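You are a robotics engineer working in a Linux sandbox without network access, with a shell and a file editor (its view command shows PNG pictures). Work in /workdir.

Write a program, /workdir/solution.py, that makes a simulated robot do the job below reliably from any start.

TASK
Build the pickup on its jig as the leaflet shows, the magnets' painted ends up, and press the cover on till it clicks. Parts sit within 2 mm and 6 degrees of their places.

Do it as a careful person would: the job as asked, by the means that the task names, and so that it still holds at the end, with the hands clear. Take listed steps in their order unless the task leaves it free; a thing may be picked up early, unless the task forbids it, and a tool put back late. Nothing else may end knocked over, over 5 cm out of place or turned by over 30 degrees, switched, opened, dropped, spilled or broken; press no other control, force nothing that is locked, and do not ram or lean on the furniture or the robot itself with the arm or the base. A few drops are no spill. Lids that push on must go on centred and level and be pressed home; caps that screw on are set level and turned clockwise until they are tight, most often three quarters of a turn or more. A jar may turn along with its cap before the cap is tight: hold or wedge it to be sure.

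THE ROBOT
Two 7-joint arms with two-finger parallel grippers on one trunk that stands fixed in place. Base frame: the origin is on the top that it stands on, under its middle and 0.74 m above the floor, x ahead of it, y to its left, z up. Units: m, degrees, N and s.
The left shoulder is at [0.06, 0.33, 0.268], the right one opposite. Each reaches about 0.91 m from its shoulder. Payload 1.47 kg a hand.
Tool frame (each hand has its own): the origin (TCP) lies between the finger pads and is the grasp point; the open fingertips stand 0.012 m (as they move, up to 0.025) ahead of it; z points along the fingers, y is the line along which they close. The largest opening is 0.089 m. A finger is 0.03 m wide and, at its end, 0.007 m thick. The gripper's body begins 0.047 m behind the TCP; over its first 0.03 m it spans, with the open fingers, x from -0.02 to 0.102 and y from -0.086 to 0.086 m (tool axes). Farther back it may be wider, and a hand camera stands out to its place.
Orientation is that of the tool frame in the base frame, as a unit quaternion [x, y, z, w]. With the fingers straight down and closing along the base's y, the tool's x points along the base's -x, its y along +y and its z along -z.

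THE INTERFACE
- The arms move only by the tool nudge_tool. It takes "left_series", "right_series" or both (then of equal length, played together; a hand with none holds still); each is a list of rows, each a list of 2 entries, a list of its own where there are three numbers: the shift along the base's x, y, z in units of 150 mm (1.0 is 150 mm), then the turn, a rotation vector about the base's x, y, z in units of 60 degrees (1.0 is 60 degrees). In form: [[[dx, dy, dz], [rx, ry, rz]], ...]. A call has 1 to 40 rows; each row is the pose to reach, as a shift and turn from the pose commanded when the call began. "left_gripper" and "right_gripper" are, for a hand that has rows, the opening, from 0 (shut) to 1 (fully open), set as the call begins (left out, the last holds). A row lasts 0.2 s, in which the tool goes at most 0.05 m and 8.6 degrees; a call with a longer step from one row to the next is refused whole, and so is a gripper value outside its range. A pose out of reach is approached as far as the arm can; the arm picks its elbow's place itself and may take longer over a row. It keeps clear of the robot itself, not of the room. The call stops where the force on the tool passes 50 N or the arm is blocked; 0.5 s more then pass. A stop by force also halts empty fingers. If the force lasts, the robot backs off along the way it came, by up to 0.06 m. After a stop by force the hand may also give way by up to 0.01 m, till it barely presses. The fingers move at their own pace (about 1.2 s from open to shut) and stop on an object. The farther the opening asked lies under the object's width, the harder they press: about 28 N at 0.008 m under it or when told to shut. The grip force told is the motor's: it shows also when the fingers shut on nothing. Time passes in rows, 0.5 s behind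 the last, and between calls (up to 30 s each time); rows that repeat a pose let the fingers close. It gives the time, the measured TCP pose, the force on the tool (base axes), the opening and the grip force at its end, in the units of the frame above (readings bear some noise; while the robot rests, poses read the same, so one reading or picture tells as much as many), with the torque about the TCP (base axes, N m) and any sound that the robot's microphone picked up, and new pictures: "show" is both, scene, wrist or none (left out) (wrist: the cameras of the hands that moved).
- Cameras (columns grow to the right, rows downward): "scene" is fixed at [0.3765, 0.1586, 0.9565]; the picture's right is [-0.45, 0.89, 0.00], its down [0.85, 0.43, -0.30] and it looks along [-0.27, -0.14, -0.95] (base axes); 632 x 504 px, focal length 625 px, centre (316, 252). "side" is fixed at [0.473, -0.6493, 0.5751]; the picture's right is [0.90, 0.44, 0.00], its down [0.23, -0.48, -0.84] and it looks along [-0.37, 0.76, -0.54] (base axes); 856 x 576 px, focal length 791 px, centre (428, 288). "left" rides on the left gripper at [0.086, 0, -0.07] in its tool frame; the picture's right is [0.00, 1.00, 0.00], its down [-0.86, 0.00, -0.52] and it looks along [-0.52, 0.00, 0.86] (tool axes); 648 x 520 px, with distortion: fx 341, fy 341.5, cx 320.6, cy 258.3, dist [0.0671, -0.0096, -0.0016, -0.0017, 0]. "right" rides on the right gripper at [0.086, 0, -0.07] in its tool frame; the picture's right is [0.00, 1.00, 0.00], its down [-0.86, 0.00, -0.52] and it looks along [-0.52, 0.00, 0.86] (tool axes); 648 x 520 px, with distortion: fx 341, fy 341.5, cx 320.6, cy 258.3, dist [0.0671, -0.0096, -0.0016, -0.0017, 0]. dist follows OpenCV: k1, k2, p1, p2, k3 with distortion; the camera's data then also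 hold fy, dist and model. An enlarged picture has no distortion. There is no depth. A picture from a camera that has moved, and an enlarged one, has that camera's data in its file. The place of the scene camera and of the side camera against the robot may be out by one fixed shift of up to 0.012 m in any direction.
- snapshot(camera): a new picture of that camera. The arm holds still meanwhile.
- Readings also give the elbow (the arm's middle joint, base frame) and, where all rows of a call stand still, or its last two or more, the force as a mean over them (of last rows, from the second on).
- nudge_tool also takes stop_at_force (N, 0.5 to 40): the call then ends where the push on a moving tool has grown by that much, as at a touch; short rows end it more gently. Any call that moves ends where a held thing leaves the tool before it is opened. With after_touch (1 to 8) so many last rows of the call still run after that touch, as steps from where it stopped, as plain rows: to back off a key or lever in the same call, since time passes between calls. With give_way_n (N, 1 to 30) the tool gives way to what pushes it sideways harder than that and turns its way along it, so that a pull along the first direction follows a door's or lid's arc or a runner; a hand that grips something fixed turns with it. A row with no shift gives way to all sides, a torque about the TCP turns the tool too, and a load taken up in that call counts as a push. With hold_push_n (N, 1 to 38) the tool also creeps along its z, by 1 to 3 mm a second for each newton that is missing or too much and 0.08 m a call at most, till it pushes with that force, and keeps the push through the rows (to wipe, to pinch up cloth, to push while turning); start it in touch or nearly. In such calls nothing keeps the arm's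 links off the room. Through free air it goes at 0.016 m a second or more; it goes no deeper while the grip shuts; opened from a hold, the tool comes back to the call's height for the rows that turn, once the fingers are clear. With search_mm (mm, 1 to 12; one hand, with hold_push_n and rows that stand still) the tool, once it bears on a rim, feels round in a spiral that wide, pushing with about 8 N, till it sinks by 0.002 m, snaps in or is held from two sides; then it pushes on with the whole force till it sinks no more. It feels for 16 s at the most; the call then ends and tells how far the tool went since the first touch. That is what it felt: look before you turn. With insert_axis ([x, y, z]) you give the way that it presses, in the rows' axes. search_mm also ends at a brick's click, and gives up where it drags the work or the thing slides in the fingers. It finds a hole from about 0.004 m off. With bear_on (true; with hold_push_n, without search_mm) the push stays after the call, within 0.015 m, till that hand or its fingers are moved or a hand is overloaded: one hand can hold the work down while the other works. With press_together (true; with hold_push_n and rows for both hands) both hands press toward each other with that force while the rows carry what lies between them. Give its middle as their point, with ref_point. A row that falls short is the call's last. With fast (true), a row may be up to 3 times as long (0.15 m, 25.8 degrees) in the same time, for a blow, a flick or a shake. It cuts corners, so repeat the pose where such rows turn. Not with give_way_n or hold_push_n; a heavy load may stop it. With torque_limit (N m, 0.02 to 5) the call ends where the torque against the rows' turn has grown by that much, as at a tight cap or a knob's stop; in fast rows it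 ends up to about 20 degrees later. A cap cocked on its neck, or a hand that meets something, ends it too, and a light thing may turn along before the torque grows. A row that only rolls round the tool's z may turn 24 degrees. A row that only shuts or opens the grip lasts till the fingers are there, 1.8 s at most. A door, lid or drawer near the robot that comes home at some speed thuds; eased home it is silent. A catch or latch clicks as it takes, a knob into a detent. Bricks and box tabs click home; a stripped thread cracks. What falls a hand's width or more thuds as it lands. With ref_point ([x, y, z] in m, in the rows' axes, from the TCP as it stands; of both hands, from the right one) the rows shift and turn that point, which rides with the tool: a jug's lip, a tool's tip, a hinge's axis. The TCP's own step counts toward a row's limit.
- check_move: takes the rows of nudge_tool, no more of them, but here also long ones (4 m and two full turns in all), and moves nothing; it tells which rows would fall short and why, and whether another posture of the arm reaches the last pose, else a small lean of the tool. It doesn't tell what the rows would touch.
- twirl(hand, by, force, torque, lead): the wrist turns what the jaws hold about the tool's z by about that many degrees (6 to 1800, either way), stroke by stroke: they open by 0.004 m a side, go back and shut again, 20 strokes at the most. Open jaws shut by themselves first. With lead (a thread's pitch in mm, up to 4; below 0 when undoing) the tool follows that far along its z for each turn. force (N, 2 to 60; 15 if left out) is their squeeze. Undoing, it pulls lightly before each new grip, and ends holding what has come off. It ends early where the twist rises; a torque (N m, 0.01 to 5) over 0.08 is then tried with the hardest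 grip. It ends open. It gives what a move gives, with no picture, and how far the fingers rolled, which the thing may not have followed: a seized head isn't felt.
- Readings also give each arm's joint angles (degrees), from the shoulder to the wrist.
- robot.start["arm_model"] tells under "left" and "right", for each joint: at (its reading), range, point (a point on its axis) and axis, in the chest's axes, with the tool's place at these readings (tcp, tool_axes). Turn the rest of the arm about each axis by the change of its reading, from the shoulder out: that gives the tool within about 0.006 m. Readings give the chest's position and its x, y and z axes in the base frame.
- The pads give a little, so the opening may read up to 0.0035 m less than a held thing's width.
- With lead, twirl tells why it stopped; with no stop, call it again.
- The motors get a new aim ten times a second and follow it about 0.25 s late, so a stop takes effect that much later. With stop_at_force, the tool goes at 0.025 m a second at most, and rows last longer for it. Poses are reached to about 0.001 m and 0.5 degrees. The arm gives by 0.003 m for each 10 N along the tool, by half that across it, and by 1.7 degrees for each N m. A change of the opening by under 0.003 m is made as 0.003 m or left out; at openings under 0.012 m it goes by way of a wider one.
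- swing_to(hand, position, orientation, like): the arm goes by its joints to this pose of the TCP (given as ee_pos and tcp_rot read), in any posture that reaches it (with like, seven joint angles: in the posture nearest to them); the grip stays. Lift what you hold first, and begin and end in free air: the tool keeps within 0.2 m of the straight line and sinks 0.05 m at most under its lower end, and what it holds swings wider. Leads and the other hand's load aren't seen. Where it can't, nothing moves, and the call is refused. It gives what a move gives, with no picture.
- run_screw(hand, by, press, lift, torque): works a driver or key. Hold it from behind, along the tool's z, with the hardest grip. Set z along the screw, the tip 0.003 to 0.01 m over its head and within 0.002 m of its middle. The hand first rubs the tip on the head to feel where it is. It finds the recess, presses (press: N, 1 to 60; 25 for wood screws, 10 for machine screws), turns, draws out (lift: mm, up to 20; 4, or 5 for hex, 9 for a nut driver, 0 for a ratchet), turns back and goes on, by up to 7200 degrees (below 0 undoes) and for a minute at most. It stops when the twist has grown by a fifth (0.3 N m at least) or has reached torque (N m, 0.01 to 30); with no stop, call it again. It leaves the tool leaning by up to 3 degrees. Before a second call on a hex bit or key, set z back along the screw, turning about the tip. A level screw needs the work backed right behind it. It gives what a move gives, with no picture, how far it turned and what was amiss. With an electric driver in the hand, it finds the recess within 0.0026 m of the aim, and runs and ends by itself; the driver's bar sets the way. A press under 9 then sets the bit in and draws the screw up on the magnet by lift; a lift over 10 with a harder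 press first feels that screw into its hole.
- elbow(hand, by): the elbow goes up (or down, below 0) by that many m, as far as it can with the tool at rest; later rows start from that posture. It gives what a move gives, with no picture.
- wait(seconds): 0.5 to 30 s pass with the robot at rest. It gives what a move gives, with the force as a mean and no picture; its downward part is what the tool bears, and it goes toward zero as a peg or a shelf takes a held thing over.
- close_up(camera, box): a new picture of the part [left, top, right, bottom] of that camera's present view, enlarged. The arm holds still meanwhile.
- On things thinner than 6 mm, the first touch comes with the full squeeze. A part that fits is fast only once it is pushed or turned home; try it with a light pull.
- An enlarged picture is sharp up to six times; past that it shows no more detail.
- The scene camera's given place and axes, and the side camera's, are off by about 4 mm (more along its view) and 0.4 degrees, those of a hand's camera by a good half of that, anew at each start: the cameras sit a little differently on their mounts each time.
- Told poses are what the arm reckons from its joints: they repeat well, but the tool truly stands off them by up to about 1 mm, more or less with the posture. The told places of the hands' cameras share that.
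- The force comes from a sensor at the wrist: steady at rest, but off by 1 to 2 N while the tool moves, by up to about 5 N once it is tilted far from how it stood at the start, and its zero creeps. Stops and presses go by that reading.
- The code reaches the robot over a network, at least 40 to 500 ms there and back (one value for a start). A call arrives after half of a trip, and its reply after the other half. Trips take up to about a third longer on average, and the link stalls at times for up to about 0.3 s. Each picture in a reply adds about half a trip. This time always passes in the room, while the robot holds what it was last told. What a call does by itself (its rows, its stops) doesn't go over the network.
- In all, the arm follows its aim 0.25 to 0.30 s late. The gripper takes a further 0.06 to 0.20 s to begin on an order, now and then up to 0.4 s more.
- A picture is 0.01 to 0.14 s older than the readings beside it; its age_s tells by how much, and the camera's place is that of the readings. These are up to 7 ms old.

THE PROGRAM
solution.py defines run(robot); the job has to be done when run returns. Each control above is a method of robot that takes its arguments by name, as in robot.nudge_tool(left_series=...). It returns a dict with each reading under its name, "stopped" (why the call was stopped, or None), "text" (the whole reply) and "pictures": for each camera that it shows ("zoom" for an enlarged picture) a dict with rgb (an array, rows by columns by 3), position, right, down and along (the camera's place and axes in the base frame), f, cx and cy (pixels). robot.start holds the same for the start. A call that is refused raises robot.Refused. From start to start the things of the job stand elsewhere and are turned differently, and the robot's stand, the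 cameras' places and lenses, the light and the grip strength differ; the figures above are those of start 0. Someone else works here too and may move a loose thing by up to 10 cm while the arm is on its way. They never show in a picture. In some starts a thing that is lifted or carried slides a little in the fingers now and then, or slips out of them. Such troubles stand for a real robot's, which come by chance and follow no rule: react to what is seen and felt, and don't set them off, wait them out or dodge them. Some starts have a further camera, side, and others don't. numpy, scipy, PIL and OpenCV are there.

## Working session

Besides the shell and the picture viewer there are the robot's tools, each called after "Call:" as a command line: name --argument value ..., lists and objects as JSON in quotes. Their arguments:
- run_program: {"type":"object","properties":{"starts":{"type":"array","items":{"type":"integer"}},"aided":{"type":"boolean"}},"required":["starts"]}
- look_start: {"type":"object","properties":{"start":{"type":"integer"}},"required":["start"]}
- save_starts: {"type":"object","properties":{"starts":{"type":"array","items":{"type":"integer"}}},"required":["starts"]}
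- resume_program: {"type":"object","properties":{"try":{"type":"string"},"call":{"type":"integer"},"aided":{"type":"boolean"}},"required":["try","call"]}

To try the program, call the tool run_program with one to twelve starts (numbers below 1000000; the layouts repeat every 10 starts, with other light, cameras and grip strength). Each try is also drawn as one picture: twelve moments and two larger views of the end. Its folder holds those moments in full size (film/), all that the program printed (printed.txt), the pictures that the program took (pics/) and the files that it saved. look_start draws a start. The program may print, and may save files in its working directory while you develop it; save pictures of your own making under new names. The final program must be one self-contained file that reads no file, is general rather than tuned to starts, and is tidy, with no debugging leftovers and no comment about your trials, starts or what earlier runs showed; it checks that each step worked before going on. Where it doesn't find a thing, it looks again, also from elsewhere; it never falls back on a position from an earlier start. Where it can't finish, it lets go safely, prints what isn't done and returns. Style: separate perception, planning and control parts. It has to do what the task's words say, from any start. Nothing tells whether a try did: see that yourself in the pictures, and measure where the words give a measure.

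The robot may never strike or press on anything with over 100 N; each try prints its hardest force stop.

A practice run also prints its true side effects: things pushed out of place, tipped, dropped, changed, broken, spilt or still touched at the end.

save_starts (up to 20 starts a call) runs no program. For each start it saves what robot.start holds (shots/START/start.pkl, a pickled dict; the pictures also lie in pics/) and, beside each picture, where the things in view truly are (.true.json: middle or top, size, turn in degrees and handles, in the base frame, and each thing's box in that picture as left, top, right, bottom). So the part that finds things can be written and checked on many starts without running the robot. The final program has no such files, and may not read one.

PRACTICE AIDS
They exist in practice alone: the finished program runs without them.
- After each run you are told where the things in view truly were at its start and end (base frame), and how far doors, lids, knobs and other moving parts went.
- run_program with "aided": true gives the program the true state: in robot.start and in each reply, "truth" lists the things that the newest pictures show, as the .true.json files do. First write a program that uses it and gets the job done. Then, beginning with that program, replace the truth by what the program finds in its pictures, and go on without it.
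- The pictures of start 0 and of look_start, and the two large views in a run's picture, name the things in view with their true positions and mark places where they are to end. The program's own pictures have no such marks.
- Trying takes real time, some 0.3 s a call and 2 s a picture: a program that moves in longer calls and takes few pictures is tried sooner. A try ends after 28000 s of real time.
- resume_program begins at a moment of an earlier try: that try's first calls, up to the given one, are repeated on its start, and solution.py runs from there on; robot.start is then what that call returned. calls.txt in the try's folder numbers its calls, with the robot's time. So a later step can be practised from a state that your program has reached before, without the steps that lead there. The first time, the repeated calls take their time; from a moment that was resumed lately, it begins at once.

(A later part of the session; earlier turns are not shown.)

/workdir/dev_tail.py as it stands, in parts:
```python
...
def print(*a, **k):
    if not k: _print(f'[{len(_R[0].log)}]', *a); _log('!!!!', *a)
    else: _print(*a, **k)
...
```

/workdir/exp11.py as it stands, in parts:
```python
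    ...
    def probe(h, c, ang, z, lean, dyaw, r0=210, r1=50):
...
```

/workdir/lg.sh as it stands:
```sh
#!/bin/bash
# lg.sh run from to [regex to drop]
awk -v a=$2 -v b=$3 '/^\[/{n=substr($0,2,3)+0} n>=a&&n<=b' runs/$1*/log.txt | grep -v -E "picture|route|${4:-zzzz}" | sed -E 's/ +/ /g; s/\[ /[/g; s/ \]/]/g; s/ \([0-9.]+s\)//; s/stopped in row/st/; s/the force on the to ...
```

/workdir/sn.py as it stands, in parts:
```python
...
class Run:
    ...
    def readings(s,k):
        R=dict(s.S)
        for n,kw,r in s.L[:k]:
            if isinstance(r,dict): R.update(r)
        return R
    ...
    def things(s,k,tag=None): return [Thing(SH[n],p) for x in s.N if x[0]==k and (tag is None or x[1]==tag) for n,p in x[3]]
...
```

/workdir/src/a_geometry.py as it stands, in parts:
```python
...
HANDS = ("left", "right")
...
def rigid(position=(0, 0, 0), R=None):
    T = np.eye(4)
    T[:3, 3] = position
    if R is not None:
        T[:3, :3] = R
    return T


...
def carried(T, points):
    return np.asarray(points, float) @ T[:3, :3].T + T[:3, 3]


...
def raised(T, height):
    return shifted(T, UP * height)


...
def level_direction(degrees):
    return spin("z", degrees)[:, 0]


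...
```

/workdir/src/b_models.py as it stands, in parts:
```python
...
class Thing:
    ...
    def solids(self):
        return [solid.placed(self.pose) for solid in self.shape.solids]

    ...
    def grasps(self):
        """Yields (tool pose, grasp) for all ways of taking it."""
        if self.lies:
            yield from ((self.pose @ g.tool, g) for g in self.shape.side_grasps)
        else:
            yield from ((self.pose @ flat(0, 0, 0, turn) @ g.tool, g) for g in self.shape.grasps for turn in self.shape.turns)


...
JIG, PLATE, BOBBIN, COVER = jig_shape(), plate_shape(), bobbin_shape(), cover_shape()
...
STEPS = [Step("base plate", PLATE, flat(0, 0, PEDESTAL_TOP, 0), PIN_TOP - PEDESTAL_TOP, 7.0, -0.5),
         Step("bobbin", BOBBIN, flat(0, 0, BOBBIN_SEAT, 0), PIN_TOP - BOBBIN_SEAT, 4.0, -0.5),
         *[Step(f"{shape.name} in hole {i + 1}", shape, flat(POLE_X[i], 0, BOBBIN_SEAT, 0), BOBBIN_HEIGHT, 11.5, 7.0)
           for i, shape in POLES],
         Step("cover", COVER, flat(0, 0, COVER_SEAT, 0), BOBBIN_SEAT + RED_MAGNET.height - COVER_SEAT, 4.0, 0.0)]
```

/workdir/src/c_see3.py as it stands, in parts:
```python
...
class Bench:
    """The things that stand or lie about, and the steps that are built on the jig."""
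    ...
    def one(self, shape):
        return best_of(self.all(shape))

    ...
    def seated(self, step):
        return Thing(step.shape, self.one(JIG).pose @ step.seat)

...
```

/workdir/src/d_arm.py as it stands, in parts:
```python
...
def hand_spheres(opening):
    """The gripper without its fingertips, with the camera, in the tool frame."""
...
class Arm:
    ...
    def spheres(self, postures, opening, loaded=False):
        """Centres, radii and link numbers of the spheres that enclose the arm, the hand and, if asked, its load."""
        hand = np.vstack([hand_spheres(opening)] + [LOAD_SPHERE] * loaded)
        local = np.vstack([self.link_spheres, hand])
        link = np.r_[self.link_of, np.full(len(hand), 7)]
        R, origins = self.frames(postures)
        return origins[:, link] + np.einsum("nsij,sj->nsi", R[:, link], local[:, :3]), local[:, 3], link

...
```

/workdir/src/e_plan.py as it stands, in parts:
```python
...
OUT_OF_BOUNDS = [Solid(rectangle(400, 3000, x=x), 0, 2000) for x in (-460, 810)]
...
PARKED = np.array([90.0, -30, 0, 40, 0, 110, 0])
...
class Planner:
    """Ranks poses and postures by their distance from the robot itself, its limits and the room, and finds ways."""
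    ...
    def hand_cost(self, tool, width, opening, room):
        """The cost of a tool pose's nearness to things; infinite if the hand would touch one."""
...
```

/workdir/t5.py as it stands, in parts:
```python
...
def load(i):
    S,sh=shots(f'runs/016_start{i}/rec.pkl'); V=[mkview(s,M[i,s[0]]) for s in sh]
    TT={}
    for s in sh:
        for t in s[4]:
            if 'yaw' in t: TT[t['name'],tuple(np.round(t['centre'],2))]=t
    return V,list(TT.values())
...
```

Call:
run_program --starts '[2]' --aided true

```text
start 2: the program ran to its end; ended at 54 s after 137 calls; force stops 0; side effects: none; picture: runs/020_start2/film.png
truly, at the start (base frame, m): copper base plate middle [0.124, 0.197, 0.018], turned -90.0 degrees; wound bobbin middle [0.213, 0.226, 0.017], turned 74.0 degrees; blue-tipped pole magnet middle [0.109, -0.151, 0.01], turned 13.0 degrees; blue-tipped pole magnet middle [0.212, -0.156, 0.01], turned -39.0 degrees; red-tipped pole magnet middle [0.136, -0.121, 0.011], turned -144.0 degrees; red-tipped pole magnet middle [0.206, -0.209, 0.011], turned -61.0 degrees; blue-tipped pole magnet middle [0.177, -0.168, 0.02], turned 90.0 degrees; blue-tipped pole magnet middle [0.14, -0.169, 0.01], turned 1.0 degrees; pickup cover middle [0.299, 0.155, 0.013], turned -163.0 degrees; pickup leaflet middle [0.501, -0.013, 0.133], turned -95.0 degrees; magnet rack middle [0.177, -0.18, 0.009], turned -90.0 degrees; pickup parts board middle [0.187, 0.197, 0.009], turned -90.0 degrees; yellow patch lead middle [0.403, -0.516, 0.003]; blue patch lead middle [0.321, -0.516, 0.003]; pickup jig middle [0.167, 0.03, 0.019], turned -90.0 degrees; red patch lead middle [0.239, -0.517, 0.003]
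truly, at the end (base frame, m): copper base plate middle [0.124, 0.197, 0.018], turned -90.0 degrees; wound bobbin middle [0.213, 0.226, 0.017], turned 74.0 degrees; blue-tipped pole magnet middle [0.109, -0.151, 0.01], turned 13.0 degrees; blue-tipped pole magnet middle [0.212, -0.156, 0.01], turned -39.0 degrees; red-tipped pole magnet middle [0.136, -0.121, 0.011], turned -144.0 degrees; red-tipped pole magnet middle [0.206, -0.209, 0.011], turned -61.0 degrees; blue-tipped pole magnet middle [0.177, -0.168, 0.02], turned 90.0 degrees; blue-tipped pole magnet middle [0.14, -0.169, 0.01], turned 1.0 degrees; pickup cover middle [0.299, 0.155, 0.013], turned -163.0 degrees; pickup parts board middle [0.187, 0.197, 0.009], turned -90.0 degrees; pickup jig middle [0.167, 0.03, 0.019], turned -90.0 degrees; magnet rack middle [0.177, -0.18, 0.009], turned -90.0 degrees; pickup leaflet middle [0.501, -0.013, 0.133], turned -95.0 degrees
```

```bash
cd /workdir && cat > t17.py <<'E'
exec(open('lib.py').read())
O=pickle.load(open('runs/020_start2/probe.pkl','rb'))
from collections import defaultdict
T=defaultdict(list)
for h,c,ang,z,lean,dy,r,why,R in O:
    tag='' if why is None else {'the arm would meet the robot\'s body':'','the arm would meet the other arm':'o'}.get(why,'?')
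    T[c,ang,dy,lean].append(f'{r if r is None else int(r)}{tag}')
for k in sorted(T): print(k,T[k])
print({o[7] for o in O})
E
python3 t17.py
```

```text
((0, 0), 0, 0, 0) ['62', '62', 'None']
((0, 0), 0, 0, 15) ['68', 'None', 'None']
((0, 0), 0, 0, 30) ['74', '56', 'None']
((0, 0), 0, 90, 0) ['86', '68', '56']
((0, 0), 0, 90, 15) ['74', 'None', 'None']
((0, 0), 0, 90, 30) ['74', '56', 'None']
((0, 0), 40, 0, 0) ['62', '62', 'None']
((0, 0), 40, 0, 15) ['68', 'None', 'None']
((0, 0), 40, 0, 30) ['74', '56', 'None']
((0, 0), 40, 90, 0) ['188', '68', '62']
((0, 0), 40, 90, 15) ['74', '56', 'None']
((0, 0), 40, 90, 30) ['74', '56', 'None']
((60, -330), 0, -90, 0) ['138', '126', '126', '114o']
((60, -330), 0, -90, 15) ['114', '114', '114', '-1?']
((60, -330), 0, -90, 30) ['-1?', '-1?', '-1?', '-1?']
((60, -330), 0, 0, 0) ['126o', '126', '114o', '120o']
((60, -330), 0, 0, 15) ['102', '102', '102', '-1?']
((60, -330), 0, 0, 30) ['-1?', '-1?', '-1?', '-1?']
((60, -330), 0, 60, 0) ['132o', '120o', '114', '114o']
((60, -330), 0, 60, 15) ['108', '-1?', '-1?', '-1?']
((60, -330), 0, 60, 30) ['-1?', '-1?', '-1?', '-1?']
((60, -330), 45, -90, 0) ['132', '120o', '126o', '120o']
((60, -330), 45, -90, 15) ['108', '108', '108', '108o']
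((60, -330), 45, -90, 30) ['102', '102', '96', '90']
((60, -330), 45, 0, 0) ['120', '120', '120o', '126o']
((60, -330), 45, 0, 15) ['96', '96', '96o', '96o']
((60, -330), 45, 0, 30) ['96', '102', '96', '90']
((60, -330), 90, -90, 0) ['120o', '120', '120o', '120o']
((60, -330), 90, -90, 15) ['108', '108', '108', '108o']
((60, -330), 90, -90, 30) ['90', '90', '90', '96o']
((60, -330), 90, -45, 0) ['108', '108', '108o', '108o']
((60, -330), 90, -45, 15) ['90', '84', '90o', '90o']
((60, -330), 90, -45, 30) ['90', '90', '90', '90']
{None, "the arm would meet the robot's body", 'the arm is stretched', 'the arm would meet the other arm'}
```

```bash
cd /workdir && cat > t18.py <<'E'
exec(open('lib.py').read())
from scipy.optimize import least_squares
O=pickle.load(open('runs/020_start2/probe.pkl','rb'))
S=pickle.load(open('shots/2/start.pkl','rb')); P=Planner(S); c2,r2,l2=P.arms['right'].spheres(PARKED,40.); c2=c2[0]
hs=hand_spheres(13.)
from collections import defaultdict
T=defaultdict(list); D=[]
for h,c,ang,z,lean,dy,r,why,R in O:
    if c==(0,0) or r is None or r<0: continue
    tool=rigid(np.r_[c,z]+level_direction(ang)*(r+6),R); D.append(tool)
    d=(cdist(carried(tool,hs[:,:3]),c2)-r2).min(1)-hs[:,3]
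    k=(cdist(carried(tool,[(0,0,-53),(0,0,-110),(0,0,0)]),c2)-r2).min(1)
    T[ang,dy,lean].append(f'{d.min():.0f}/{k[0]:.0f},{k[1]:.0f},{k[2]:.0f}')
for k in sorted(T): print(k,T[k])
E
python3 t18.py
```

```text
(0, -90, 0) ['33/98,98,98', '21/86,86,86', '21/86,86,86', '10/74,65,74']
(0, -90, 15) ['28/88,103,74', '28/88,103,74', '28/88,102,74']
(0, 0, 0) ['28/86,86,86', '28/86,86,86', '16/74,74,74', '14/80,71,80']
(0, 0, 15) ['29/76,91,62', '29/76,91,62', '30/76,90,62']
(0, 60, 0) ['36/92,92,92', '24/80,80,80', '19/74,74,74', '17/74,65,74']
(0, 60, 15) ['31/82,97,68']
(45, -90, 0) ['27/92,92,92', '15/80,80,80', '21/86,86,86', '16/80,73,80']
(45, -90, 15) ['22/82,97,68', '22/82,97,68', '22/82,96,68', '22/81,89,68']
(45, -90, 30) ['35/88,117,62', '35/89,117,62', '29/83,111,56', '23/76,100,50']
(45, 0, 0) ['22/80,80,80', '22/80,80,80', '22/80,80,80', '21/86,78,86']
(45, 0, 15) ['23/70,85,56', '23/70,85,56', '24/70,84,56', '19/69,78,56']
(45, 0, 30) ['46/82,111,56', '52/89,117,62', '46/83,111,56', '38/76,100,50']
(90, -90, 0) ['15/80,80,80', '15/80,80,80', '15/80,80,80', '16/80,76,80']
(90, -90, 15) ['22/82,97,68', '23/82,97,68', '22/82,97,68', '22/82,93,68']
(90, -90, 30) ['23/77,105,50', '23/77,105,50', '24/77,105,50', '29/83,109,56']
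(90, -45, 0) ['15/69,68,68', '15/68,68,68', '15/68,68,68', '10/68,64,68']
(90, -45, 15) ['22/64,79,50', '16/58,73,44', '22/64,79,50', '19/64,75,50']
(90, -45, 30) ['33/77,105,50', '33/77,105,50', '33/77,105,50', '34/77,103,50']
```

```bash
cd /workdir && grep -h -E "find_held <(red|blue)|search_mm|lift_of|\] press" runs/019_start[439]/log.txt | sed -E 's/ +/ /g; s/ \([0-9.]+s\)//' | sed -E 's/.*(moved.*)/\1/; s/.*\] (lift_of|press) (-?[0-9]+\.[0-9]|None).*/\1 \2/; s/.*search_mm=3.5(.*)/SEARCH \1/' | cut -c1-150 | paste -sd' ' | sed 's/moved/\nmoved/g'; ./lg.sh 019_start3 156 164;  cat > t19.py <<'E'
exec(open('sn.py').read().split("if __name__")[0])
R=Run('019_start4')
for x in R.N:
    if x[1]=='review' and x[0] in (399,): print([(n,p[:3,3].round(1)) for n,p in x[3] if n=='cover'])
B=Bench(); B.things=R.things(399,'review')[-5:]; print([t.shape.name for t in B.things]); B.built=STEPS[:-1]
P=Planner(R.S); now={h:np.array(R.readings(399)[h+'_joint angles']) for h in HANDS}; t=B.one(COVER)
room=B.solids(t)+OUT_OF_BOUNDS
print([round(P.hand_cost(tool,COVER.width,COVER.opening,room),1) for tool,g in t.grasps()])
print([round(P.hand_cost(raised(B.seated(STEPS[-1]).pose,4)@g.tool,COVER.width,COVER.opening,room),1) for g in COVER.grasps])
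E
python3 t19.py
```

```text
lift_of 0.1 press -1.3 lift_of -0.1 press -1.9 
moved [ -0.2 0.4 0.4 1.9 0.6 -180. ] SEARCH  the left tool went since the first touch: [-0.0039, 0.0003, -0.0143] | stopped in row 1 (left hand): it sank and bears again, or is held from  lift_of -0.8 press -2.1 
moved [ -3.2 0.2 1.1 71.4 0.6 165.2] 
moved [-0.3 0. 0.5 -0. 0.4 -0. ] SEARCH  the left tool went since the first touch: [-0.0006, 0.002, -0.0105] | stopped in row 1 (left hand): it sank and bears again, or is held from t lift_of -1.3 press -1.9 
moved [ -0.9 0.5 0.1 -0.1 -1. 180. ] SEARCH  the left tool went since the first touch: [-0.0015, 0.0048, 0.0002] 
moved [ 0.1 0.4 0.3 1.1 0.7 -180. ] SEARCH  the left tool went since the first touch: [-0.0011, 0.0017, -0.0008] 
moved [-1.2 -0.2 0.1 -0.9 -1.8 -0. ] 
moved [-2. -0.1 0.2 0.3 -5.7 0.1] 
moved [-0.2 -0.1 0.2 0.4 -0.1 0. ] SEARCH  the left tool went since the first touch: [0.0011, 0.0013, -0.0007] 
moved [-0.4 0.1 -0.1 -0.3 0.1 -0. ] SEARCH  the left tool went since the first touch: [-0.0016, -0.0004, -0.0002] lift_of 0.4 press -1.1 lift_of -0.0 press -1.1 
moved [ -0.1 -0.3 0.2 1.3 -0.4 -180. ] SEARCH  the left tool went since the first touch: [-0.0024, 0.0014, -0.0133] | stopped in row 1 (left hand): it sank and bears again, or is held from  lift_of -0.0 press -1.2 
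moved [ 2.9 0.1 0.2 -11.8 -0.6 -179.6] 
moved [-3.2 -0. 0.6 -0.2 -7.8 0.1] 
moved [-0.1 0.1 0.3 -0.1 0.1 -0.1] SEARCH  the left tool went since the first touch: [-0.0026, -0.0002, -0.0142] | stopped in row 1 (left hand): it sank and bears again, or is held from lift_of 0.1 press -1.4 
moved [ -0.7 -0.3 0.1 47.9 -0.8 -173.5] lift_of 1.6 press -0.4 
moved [ 0.5 -0.2 0.4 1.2 -2.8 180. ] 
moved [-0.3 -0.1 0.3 0.3 0.3 -0. ] SEARCH  the left tool went since the first touch: [-0.0015, 0.0026, -0.0115] | stopped in row 1 (left hand): it sank and bears again, or is held from  lift_of -0.4 press -0.9 
moved [ 6. 0.3 1.5 17.6 -1.4 -179.1] 
moved [ 1. -0.5 -0.2 0.3 16. -0.1] 
moved [ 0.3 -0.1 -0.1 0. 1. 0.2] lift_of -0.1 press -1.5 
moved [ -0.8 0.1 -0.8 121.7 0.4 -132.6] 
moved [-0.1 0.1 0.1 0.2 -0.4 0.2] lift_of 10.1 press -1.4 lift_of 0.1 press -1.2 lift_of -0.3 press -1.1 
moved [ -2.4 -0.2 0.2 -0.8 0.8 180. ] SEARCH  the left tool went since the first touch: [-0.0005, 0.0004, -0.0134] | stopped in row 1 (left hand): it sank and bears again, or is held from  lift_of -0.4 press -2.3 
moved [ 0.4 -0.2 -0.1 -58.6 -1.1 -170.2] 
moved [ -0.8 0.1 0.7 -0.6 -10.8 0.4] 
moved [-0.2 -0. 0.2 -0.1 -0.2 -0.2] SEARCH  the left tool went since the first touch: [-0.0022, 0.0003, -0.0103] | stopped in row 1 (left hand): it sank and bears again, or is held from  lift_of -0.6 press -1.6 
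moved [ -0.1 -0.2 0. -84.7 -1.2 -158.8] 
moved [-0.1 0. 0.1 -0.3 -0.3 0.2] lift_of -0.2 press -0.9 
moved [ 0.7 0.1 0.4 0.7 1.8 -180. ] lift_of 0.3 press -1.0 
moved [ 2.8 -0. -1.5 -81. -0.1 -160.7] 
moved [ 0.2 -0. -0.5 -0. -0.6 0. ] lift_of -0.3 press -0.0
[156 324] swing l [168.2 -53.5 120.5] w 6.5 F [0.1 0. 0.] [58 -4 16 141 2 43 28] dq 1 
[157 325] nudge l [167.8 -54.2 97.2] w 6.5 F [-0.1 0.2 0.] [58 -1 17 142 1 39 29] 
[158 325] sight_assembly True <jig [167.1 -70. 1.3] y-90 t0.3 s0.76/0.84 err[0.2 -0. 0.3] tt0>
[158 325] find_held <blue m [166.6 -54. 60.5] y135 t0.4 s0.71/0.59 err[-1.4 1. -1.] tt1> moved [-0.9 0.5 0.1 -0.1 -1. 180.]
[159 327] nudge l [169.1 -54.4 86.] w 6.5 F [0. 0.6 -0.1] [57 1 16 143 1 37 28] 
[160 328] nudge l [168.9 -54.4 84.1] w 6.5 F [0. 0. -0.1] [57 1 16 143 1 36 28] 
[161 330] nudge l [167.7 -54.3 79.4] w 6.5 F [-0.7 0.2 0.7] [57 2 17 143 1 35 29] stop_at_force=4 st 5 (left hand): touch
[162 348] nudge l [166.5 -49.8 75.3] w 6.5 F [-6. -9.6 4.1] [56 1 18 145 3 32 26] search_mm=3.5 the left tool went since the first touch: [-0.0015, 0.0048, 0.0002]
[163 350] nudge l [166.2 -49.7 75.1] w 12.7 F [0.1 -0.1 -0.2] [56 1 18 145 3 32 26] 
[164 352] nudge l [169. -43. 94.8] w 12.7 F [0.1 0.2 -0.1] [56 -3 17 145 3 37 26] 
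[164 352] !!!! blue magnet in hole 2: the left hand fell short of its pose
[('cover', array([281.8, 124.3,  -6. ]))]
[('cover', array([282.8, 127. ,  -3.3]))]
[('cover', array([282.8, 127. ,  -3.3]))]
['leaflet', 'jig', 'board', 'cover', 'rack']
[inf, inf, inf, inf, inf, inf, inf, inf, inf, inf, inf, inf, inf, inf, inf, inf, inf, inf, inf, inf, inf, inf, inf, inf, inf, inf, inf, inf, inf, inf, inf, inf, inf, inf, inf, np.float64(34.9), inf, inf, inf, inf, inf, inf, inf, inf, inf, inf, np.float64(34.9), inf]
[np.float64(18.9), np.float64(18.0), np.float64(18.0), np.float64(18.1), np.float64(18.1), np.float64(19.4), np.float64(18.9), np.float64(18.0), np.float64(18.0), np.float64(18.1), np.float64(18.1), np.float64(19.4), np.float64(12.5), np.float64(14.7), np.float64(14.7), np.float64(14.7), np.float64(14.7), np.float64(14.7), np.float64(12.5), np.float64(14.7), np.float64(14.7), np.float64(14.7), np.float64(14.7), np.float64(14.7)]
```

```bash
cd /workdir; wc -l src/*.py dev_tail.py; cat src/a_geometry.py src/b_models.py
```

```text
  158 src/a_geometry.py
  272 src/b_models.py
  179 src/c_see.py
  120 src/c_see2.py
  106 src/c_see3.py
  124 src/d_arm.py
  217 src/e_plan.py
  135 src/f_control.py
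  301 src/g_job.py
   69 dev_tail.py
 1681 total
"""Builds a single-coil pickup on its jig: base plate, bobbin, six pole magnets, cover.

Lengths are in millimetres and angles in degrees; poses are 4 x 4 matrices in the base frame.
The parts of this file: geometry, models of the things, perception, planning, control, the job.
"""
import heapq
import itertools
from dataclasses import dataclass, field, replace

import cv2
import numpy as np
from scipy.spatial.distance import cdist
from scipy.spatial.transform import Rotation

HANDS = ("left", "right")
UP = np.array([0.0, 0.0, 1.0])


class Trouble(Exception):
    """A step did not work out; the job may look again and try once more."""


# ======================================================================================
# Geometry
# ======================================================================================

def unit(v):
    v = np.asarray(v, float)
    return v / np.maximum(np.linalg.norm(v, axis=-1, keepdims=True), 1e-12)


def spin(axis, degrees):
    """Rotation matrices about the x, y or z axis, for one angle or an array of them."""
    a = np.radians(degrees)
    k = "xyz".index(axis)
    i, j = (k + 1) % 3, (k + 2) % 3
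    R = np.zeros(np.shape(a) + (3, 3))
    R[..., k, k] = 1.0
    R[..., i, i] = R[..., j, j] = np.cos(a)
    R[..., j, i] = np.sin(a)
    R[..., i, j] = -np.sin(a)
    return R


def rigid(position=(0, 0, 0), R=None):
    T = np.eye(4)
    T[:3, 3] = position
    if R is not None:
        T[:3, :3] = R
    return T


def flat(x, y, z, yaw):
    return rigid((x, y, z), spin("z", yaw))


def inverse(T):
    return rigid(-T[:3, :3].T @ T[:3, 3], T[:3, :3].T)


def carried(T, points):
    return np.asarray(points, float) @ T[:3, :3].T + T[:3, 3]


def shifted(T, shift):
    return rigid(T[:3, 3] + shift, T[:3, :3])


def raised(T, height):
    return shifted(T, UP * height)


def twist(v):
    """The pose for six numbers: a shift and a rotation vector."""
    return rigid(v[:3], Rotation.from_rotvec(v[3:], degrees=True).as_matrix())


def untwist(T):
    return np.r_[T[:3, 3], Rotation.from_matrix(T[:3, :3]).as_rotvec(degrees=True)]


def gap(A, B):
    """Shift and rotation vector, in base axes, that take pose A to pose B."""
    return np.r_[B[:3, 3] - A[:3, 3], untwist(rigid(R=B[:3, :3] @ A[:3, :3].T))[3:]]


def angle_between(a, b):
    return float(np.degrees(np.arccos(np.clip(unit(a) @ unit(b), -1, 1))))


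def heading(v):
    return float(np.degrees(np.arctan2(v[1], v[0])))


def level_direction(degrees):
    return spin("z", degrees)[:, 0]


def wrapped(degrees):
    return (degrees + 180.0) % 360.0 - 180.0


def axes_from(z, x_hint):
    """Rotation with that z axis and its x axis as near to the hint as can be."""
    z = unit(z)
    y = unit(np.cross(z, x_hint))
    return np.column_stack([np.cross(y, z), y, z])


def fingers_down(yaw, lean=0.0):
    """Tool rotation with the camera towards yaw; a positive lean takes the wrist that way too."""
    return axes_from(-UP, level_direction(yaw)) @ spin("y", -lean)


def rectangle(length, width, x=0.0, y=0.0):
    return np.array([[-1, -1], [1, -1], [1, 1], [-1, 1]]) * [length / 2, width / 2] + [x, y]


def circle(radius, x=0.0, y=0.0, corners=16):
    return radius * spin("z", np.arange(corners) * 360 / corners)[:, :2, 0] + [x, y]


def rounded(length, width, radius):
    """Outline of a rectangle with round corners."""
    arcs = [centre + radius * spin("z", start + np.linspace(4, 86, 5))[:, :2, 0]
            for centre, start in zip(rectangle(length - 2 * radius, width - 2 * radius), (180, 270, 0, 90))]
    return np.vstack(arcs)


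def wall_normals(outline):
    sides = np.roll(outline, -1, 0) - outline
    return unit(sides[:, ::-1] * [1, -1])


class Solid:
    """A convex prism: an anticlockwise outline, from one height to another in a frame of its own."""

    def __init__(self, outline, low, high, pose=np.eye(4)):
        self.outline, self.low, self.high, self.pose = outline, low, high, pose
        self.normals = wall_normals(outline)
        self.offsets = (self.normals * outline).sum(1)

    def placed(self, T):
        return Solid(self.outline, self.low, self.high, T @ self.pose)

    def distance(self, points):
        p = carried(inverse(self.pose), points)
        aside = (p[..., :2] @ self.normals.T - self.offsets).max(-1)
        above = np.maximum(p[..., 2] - self.high, self.low - p[..., 2])
        return np.hypot(np.maximum(aside, 0), np.maximum(above, 0)) + np.minimum(np.maximum(aside, above), 0)

    def hides(self, points, eye, grown=-0.3):
        """Which points have this solid between themselves and the eye."""
        planes = np.vstack([np.c_[self.normals, np.zeros(len(self.normals))], UP, -UP]) @ self.pose[:3, :3].T
        room = np.r_[self.offsets, self.high, -self.low] + grown - (points - self.pose[:3, 3]) @ planes.T
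        rate = (eye - points) @ planes.T
        crossing = room / np.where(np.abs(rate) < 1e-9, 1e-9, rate)
        return np.where(rate < 0, crossing, 0).max(-1) < np.where(rate >= 0, crossing, 1).min(-1)


# ======================================================================================
# Models: what the things look like and how they can be held
# ======================================================================================

# Directions in log-colour space in which a thing differs from what lies round it.
ANY, BRIGHT, DARK = np.zeros(3), unit([1, 1, 1]), unit([-1, -1, -1])
BLUE, RED, WOOD = unit([-1, 0, 1]), unit([1, -1, 0]), unit([1, 0, -1])


def edge_samples(points, tangents, left_faces, right_faces, tone):
    """Rows of (point, tangent, normals of the two faces that meet there, tone).

    A sample shows where just one of its faces looks at the camera.
    """
    return np.stack(np.broadcast_arrays(points, tangents, left_faces, right_faces, tone), 1)


def rim(outline, z, tone, spacing, kind="top"):
    """Samples round an outline: the skyline of a 'top', the near side of a 'foot', or 'all' of it."""
    sides = np.roll(outline, -1, 0) - outline
    lengths = np.linalg.norm(sides, axis=1)
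    ends, count = np.cumsum(lengths), int(lengths.sum() / spacing)
    way = (np.arange(count) + 0.5) * ends[-1] / count
    i = np.searchsorted(ends, way)
    points = outline[i] + sides[i] * (1 - (ends[i] - way) / lengths[i])[:, None]
    tangents = np.c_[unit(sides[i]), np.zeros(count)]
    wall = np.cross(tangents, UP)
    faces = {"top": (UP, wall), "foot": (wall, -UP), "all": (UP, -UP)}[kind]
    return edge_samples(np.c_[points, np.full(count, z)], tangents, *faces, tone)


def flanks(outline, heights, tone):
    """Samples on the upright edges of a prism."""
    walls = np.c_[wall_normals(outline), np.zeros(len(outline))]
    return np.vstack([edge_samples(np.c_[outline, np.full(len(outline), z)], UP, np.roll(walls, 1, 0), walls, tone)
                      for z in heights])


def hole(radius, x, z, tone, spacing=1.2, kind="top"):
    return rim(circle(radius, x, corners=32)[::-1], z, tone, spacing, kind)


def moved_edges(edges, T):
    moved = edges.copy()
    moved[:, :4] = edges[:, :4] @ T[:3, :3].T
    moved[:, 0] += T[:3, 3]
    return moved


def tip_reach(opening):
    """How far the fingertips stand ahead of the TCP."""
    return np.sqrt(55.0 ** 2 - (opening / 2 - 9) ** 2) - 30


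@dataclass(eq=False)
class Grasp:
    tool: np.ndarray  # the tool's pose in the thing's frame
    cost: float


def grasp(point, width, facing=0.0, lean=0.0, offset=0.0, inset=0.0, cost=0.0):
    """The grasp that brings a point of the thing to a spot of the pads, offset from their middle, inset from their end."""
    R = fingers_down(facing, lean)
    return Grasp(rigid(point - R @ [offset, 0, tip_reach(width) - inset], R), cost)


def leaning_cost(lean):
    return 0.8 * lean if lean > 0 else -0.4 * lean


def bar_grasps(width, y, levels):
    """Grasps across a long part, with the fingertips at one of the levels."""
    return [grasp(np.array([0, y, level]), width, facing, lean, 9 * np.sign(lean), cost=8 * rank + 1.5 * leaning_cost(lean))
            for rank, level in enumerate(levels) for facing in (0, 180) for lean in (0, -12, 12, -24, 24, -36)]


def pin_grasps(width, top):
    """Grasps on the top of a standing pin."""
    grasps = [grasp(UP * (top - 7), width, offset=offset, cost=cost)
              for offset, cost in ((0, 0), (-8, 5), (8, 5), (-12, 14), (12, 14))]
    return grasps + [grasp(UP * (top - 7), width, lean=lean, offset=offset * np.sign(lean), cost=cost + leaning_cost(lean))
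                     for lean in (-15, 15, -27, 27, -40) for offset, cost in ((11, 5), (14, 22))]


def side_grasps(width, top):
    """Grasps on the top end of a pin that lies with its x axis down."""
    return [grasp(UP * (top - 3.5), width, lean=-90, offset=-11.5, inset=2.6)]


@dataclass(eq=False)
class Shape:
    """A kind of thing. Its frame has x along its length, z up and its origin in its foot."""
    name: str
    tone: np.ndarray
    level: float  # the height of its plainest edges
    solids: list
    edges: np.ndarray
    turns: tuple = (0,)  # turns about z that leave it looking the same
    width: float = 0.0  # between the fingers
    grasps: list = field(default_factory=list)
    side_grasps: list = field(default_factory=list)

    @property
    def height(self):
        return max(solid.high for solid in self.solids)

    @property
    def opening(self):
        """How far the fingers open to go round it."""
        return self.width + (7 if self.width < 10 else 10)


@dataclass(eq=False)
class Thing:
    shape: Shape
    pose: np.ndarray
    support: float = 1.0  # the share of its edges in sight that the pictures bore out
    sight: float = 1.0  # the share of its edges that were in sight

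    @property
    def merit(self):
        return self.support * np.sqrt(self.sight)

    @property
    def solids(self):
        return [solid.placed(self.pose) for solid in self.shape.solids]

    @property
    def middle(self):
        return carried(self.pose, UP * self.shape.height / 2)

    @property
    def cap(self):
        return carried(self.pose, UP * self.shape.level)

    @property
    def tilt(self):
        return angle_between(self.pose[:3, 2], UP)

    @property
    def lies(self):
        return self.tilt > 45

    @property
    def corners(self):
        return carried(self.pose, [(x, y, z) for solid in self.shape.solids for x, y in solid.outline
                                   for z in (solid.low, solid.high)])

    def grasps(self):
        """Yields (tool pose, grasp) for all ways of taking it."""
        if self.lies:
            yield from ((self.pose @ g.tool, g) for g in self.shape.side_grasps)
        else:
            yield from ((self.pose @ flat(0, 0, 0, turn) @ g.tool, g) for g in self.shape.grasps for turn in self.shape.turns)


PIN_X, PIN_TOP, POLE_X = 39.0, 38.0, (np.arange(6) - 2.5) * 10.45
PEDESTAL_TOP, PLATE_THICKNESS, BOBBIN_HEIGHT, COVER_SEAT = 27.4, 1.6, 15.0, 31.3
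FLANGE = np.array([[20, -19], [44, -5], [44, 5], [36, 11], [-36, 11], [-44, 5], [-44, -5], [-20, -19]], float)


def jig_shape():
    base, pedestal = rectangle(130, 80), rectangle(87.6, 16.5, y=-1.5)
    solids = [Solid(base, 0, 17.8), Solid(pedestal, 17.8, PEDESTAL_TOP)]
    edges = [rim(base, 17.6, BLUE, 4), rim(base, 0, BLUE, 4, "foot"), rim(rectangle(128.4, 79.6), 17.6, BRIGHT, 4, "foot"),
             rim(pedestal, PEDESTAL_TOP, ANY, 3), rim(pedestal, PEDESTAL_TOP - 0.2, BRIGHT, 3, "foot")]
    for s in (-1, 1):
        post, pin = circle(2, 17 * s, 14.6), circle(1.5, PIN_X * s)
        solids += [Solid(post, 17.8, 30.8), Solid(pin, PEDESTAL_TOP, PIN_TOP - 2)]
        edges += [rim(circle(1.55, 17 * s, 14.6), 30.6, WOOD, 0.6), flanks(post, np.linspace(21, 30, 8), WOOD),
                  flanks(pin, np.linspace(31, 35, 4), ANY)]
    return Shape("jig", BLUE, 17.6, solids, np.vstack(edges))


def plate_shape():
    top = PLATE_THICKNESS
    edges = [rim(FLANGE, top, RED, 1.5), rim(FLANGE, 0, RED, 1.5, "foot")]
    edges += [hole(1.9, PIN_X * s, top, RED, 0.8) for s in (-1, 1)]
    return Shape("base plate", RED, top, [Solid(FLANGE, 0, top)], np.vstack(edges), width=30.0,
                 grasps=bar_grasps(30.0, -4, [-1.5]))


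def bobbin_shape():
    top = rounded(67, 16, 7.99)
    edges = [rim(FLANGE, 2, DARK, 1.5), rim(FLANGE, 0, DARK, 1.5, "foot"), rim(top, BOBBIN_HEIGHT, DARK, 2.5)]
    edges += [hole(3.3, x, BOBBIN_HEIGHT, BRIGHT, kind="all") for x in POLE_X]
    edges += [hole(1.9, PIN_X * s, 2, ANY, 0.8) for s in (-1, 1)]
    return Shape("bobbin", DARK, 2.0, [Solid(FLANGE, 0, 2), Solid(top, 2, BOBBIN_HEIGHT)], np.vstack(edges), width=16.0,
                 grasps=bar_grasps(16.0, 0, [7, 10]))


def cover_shape():
    body = rounded(71.5, 20, 8)
    ears = np.array([[42.5, -4], [44, -2.5], [44, 2.5], [42.5, 4], [35, 5], [-35, 5], [-42.5, 4], [-44, 2.5],
                     [-44, -2.5], [-42.5, -4], [-35, -5], [35, -5]], float)
    edges = [rim(body, 13.3, BRIGHT, 2), rim(body, 0, BRIGHT, 2.5, "foot"), rim(ears, 1.5, BRIGHT, 1.2)]
    edges += [hole(3.45, x, 14, BRIGHT, 0.8) for x in POLE_X] + [hole(1.9, PIN_X * s, 1.5, BRIGHT, 0.8) for s in (-1, 1)]
    return Shape("cover", BRIGHT, 14.0, [Solid(body, 0, 14), Solid(ears, 0, 1.5)], np.vstack(edges), (0, 180), 19.7,
                 bar_grasps(19.7, 0, [6, 9.7]))


def magnet_shape(name, tone, length):
    body, cap = circle(3.1, corners=32), circle(3.15, corners=32)
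    edges = [rim(body, length - 0.45, tone, 0.6), rim(cap, length - 3.5, tone, 0.6, "foot"),
             flanks(cap, np.linspace(length - 3.2, length - 0.8, 5), tone),
             flanks(body, np.arange(1, length - 4, 1.0), ANY), rim(body, 0.2, ANY, 0.9, "foot")]
    return Shape(name, tone, length - 1.4, [Solid(circle(3.1, corners=12), 0, length)], np.vstack(edges),
                 tuple(range(0, 360, 15)), 6.3, pin_grasps(6.3, length), side_grasps(6.3, length))


def slab_shape(name, length, width, height, holes=()):
    outline = rounded(length, width, 4)
    edges = [rim(outline, height - 0.5, WOOD, 3), rim(outline, 0, WOOD, 3, "foot")]
    edges += [hole(3.6, x, height, BRIGHT, 2) for x in holes]
    return Shape(name, WOOD, height, [Solid(outline, 0, height)], np.vstack(edges), (0, 180))


JIG, PLATE, BOBBIN, COVER = jig_shape(), plate_shape(), bobbin_shape(), cover_shape()
RED_MAGNET, BLUE_MAGNET = magnet_shape("red magnet", RED, 22.0), magnet_shape("blue magnet", BLUE, 19.0)
MAGNETS = (RED_MAGNET, BLUE_MAGNET)
RACK_HOLES, RACK_FLOOR = (np.arange(6) - 2.5) * 24, 10.0
RACK, BOARD = slab_shape("rack", 160, 50, 17, RACK_HOLES), slab_shape("board", 120, 190, 9)


def leaflet_shape():
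    """The leaflet leans back, towards +y, from its foot line."""
    back = rigid(R=spin("x", 54))
    face = rectangle(420, 328, y=164)
    stand = Solid(np.array([[0, 0], [200, 0], [193, 265]], float), -212, 212, rigid(R=spin("z", 90) @ spin("x", 90)))
    edges = moved_edges(rim(face, 0, BRIGHT, 5, "all"), back)
    return Shape("leaflet", BRIGHT, 2.0, [stand], edges[edges[:, 0, 2] < 120])


LEAFLET = leaflet_shape()


def finger_shape(opening):
    """The two fingers in the tool frame, with the lines that bound them as the hand's camera sees them."""
    w, tip = opening / 2, tip_reach(opening)
    lines = [((16, 7, -14), (16, 7, -4)), ((14.8, 6.4, -1.2), (14.8, 2.7, -1.2)), ((11, 0, -2.3), (-11, 0, -2.3)),
             ((-13.8, 0, -6), (-13.8, 0, -30)), ((8.5, 13.8, -28), (8.5, 13.8, -13)), ((7, 13.1, -10.8), (7, 9.5, -10.8))]
    solids, edges = [], []
    for s in (-1, 1):
        solids += [Solid(rectangle(31, 7, y=s * (w + 3.5)), tip - 46, tip),
                   Solid(rectangle(17, 7, y=s * (w + 10.5)), tip - 46, tip - 9),
                   Solid(rectangle(40, 40, y=s * (w + 24)), tip - 90, tip - 36)]
        for line in lines:
            start, end = ((np.array(line) + [0, w, tip]) * [1, s, 1])[::-s]
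            edges.append(edge_samples(np.linspace(start, end, 12), unit(end - start), UP, -UP, DARK))
    return Shape("fingers", DARK, tip, solids, np.vstack(edges))


@dataclass(eq=False)
class Step:
    """A part and its seat in the jig's frame. Lifts are heights of the part above its seat."""
    name: str
    shape: Shape
    seat: np.ndarray
    mouth: float  # the lift at which it meets what it goes on or into
    caught: float  # under this lift it is surely on or in
    aim: float  # the lift down to which the hand takes it


BOBBIN_SEAT = PEDESTAL_TOP + PLATE_THICKNESS
POLES = [(2, RED_MAGNET), (3, RED_MAGNET), (1, BLUE_MAGNET), (4, BLUE_MAGNET), (0, BLUE_MAGNET), (5, BLUE_MAGNET)]
STEPS = [Step("base plate", PLATE, flat(0, 0, PEDESTAL_TOP, 0), PIN_TOP - PEDESTAL_TOP, 7.0, -0.5),
         Step("bobbin", BOBBIN, flat(0, 0, BOBBIN_SEAT, 0), PIN_TOP - BOBBIN_SEAT, 4.0, -0.5),
         *[Step(f"{shape.name} in hole {i + 1}", shape, flat(POLE_X[i], 0, BOBBIN_SEAT, 0), BOBBIN_HEIGHT, 11.5, 7.0)
           for i, shape in POLES],
         Step("cover", COVER, flat(0, 0, COVER_SEAT, 0), BOBBIN_SEAT + RED_MAGNET.height - COVER_SEAT, 4.0, 0.0)]
```

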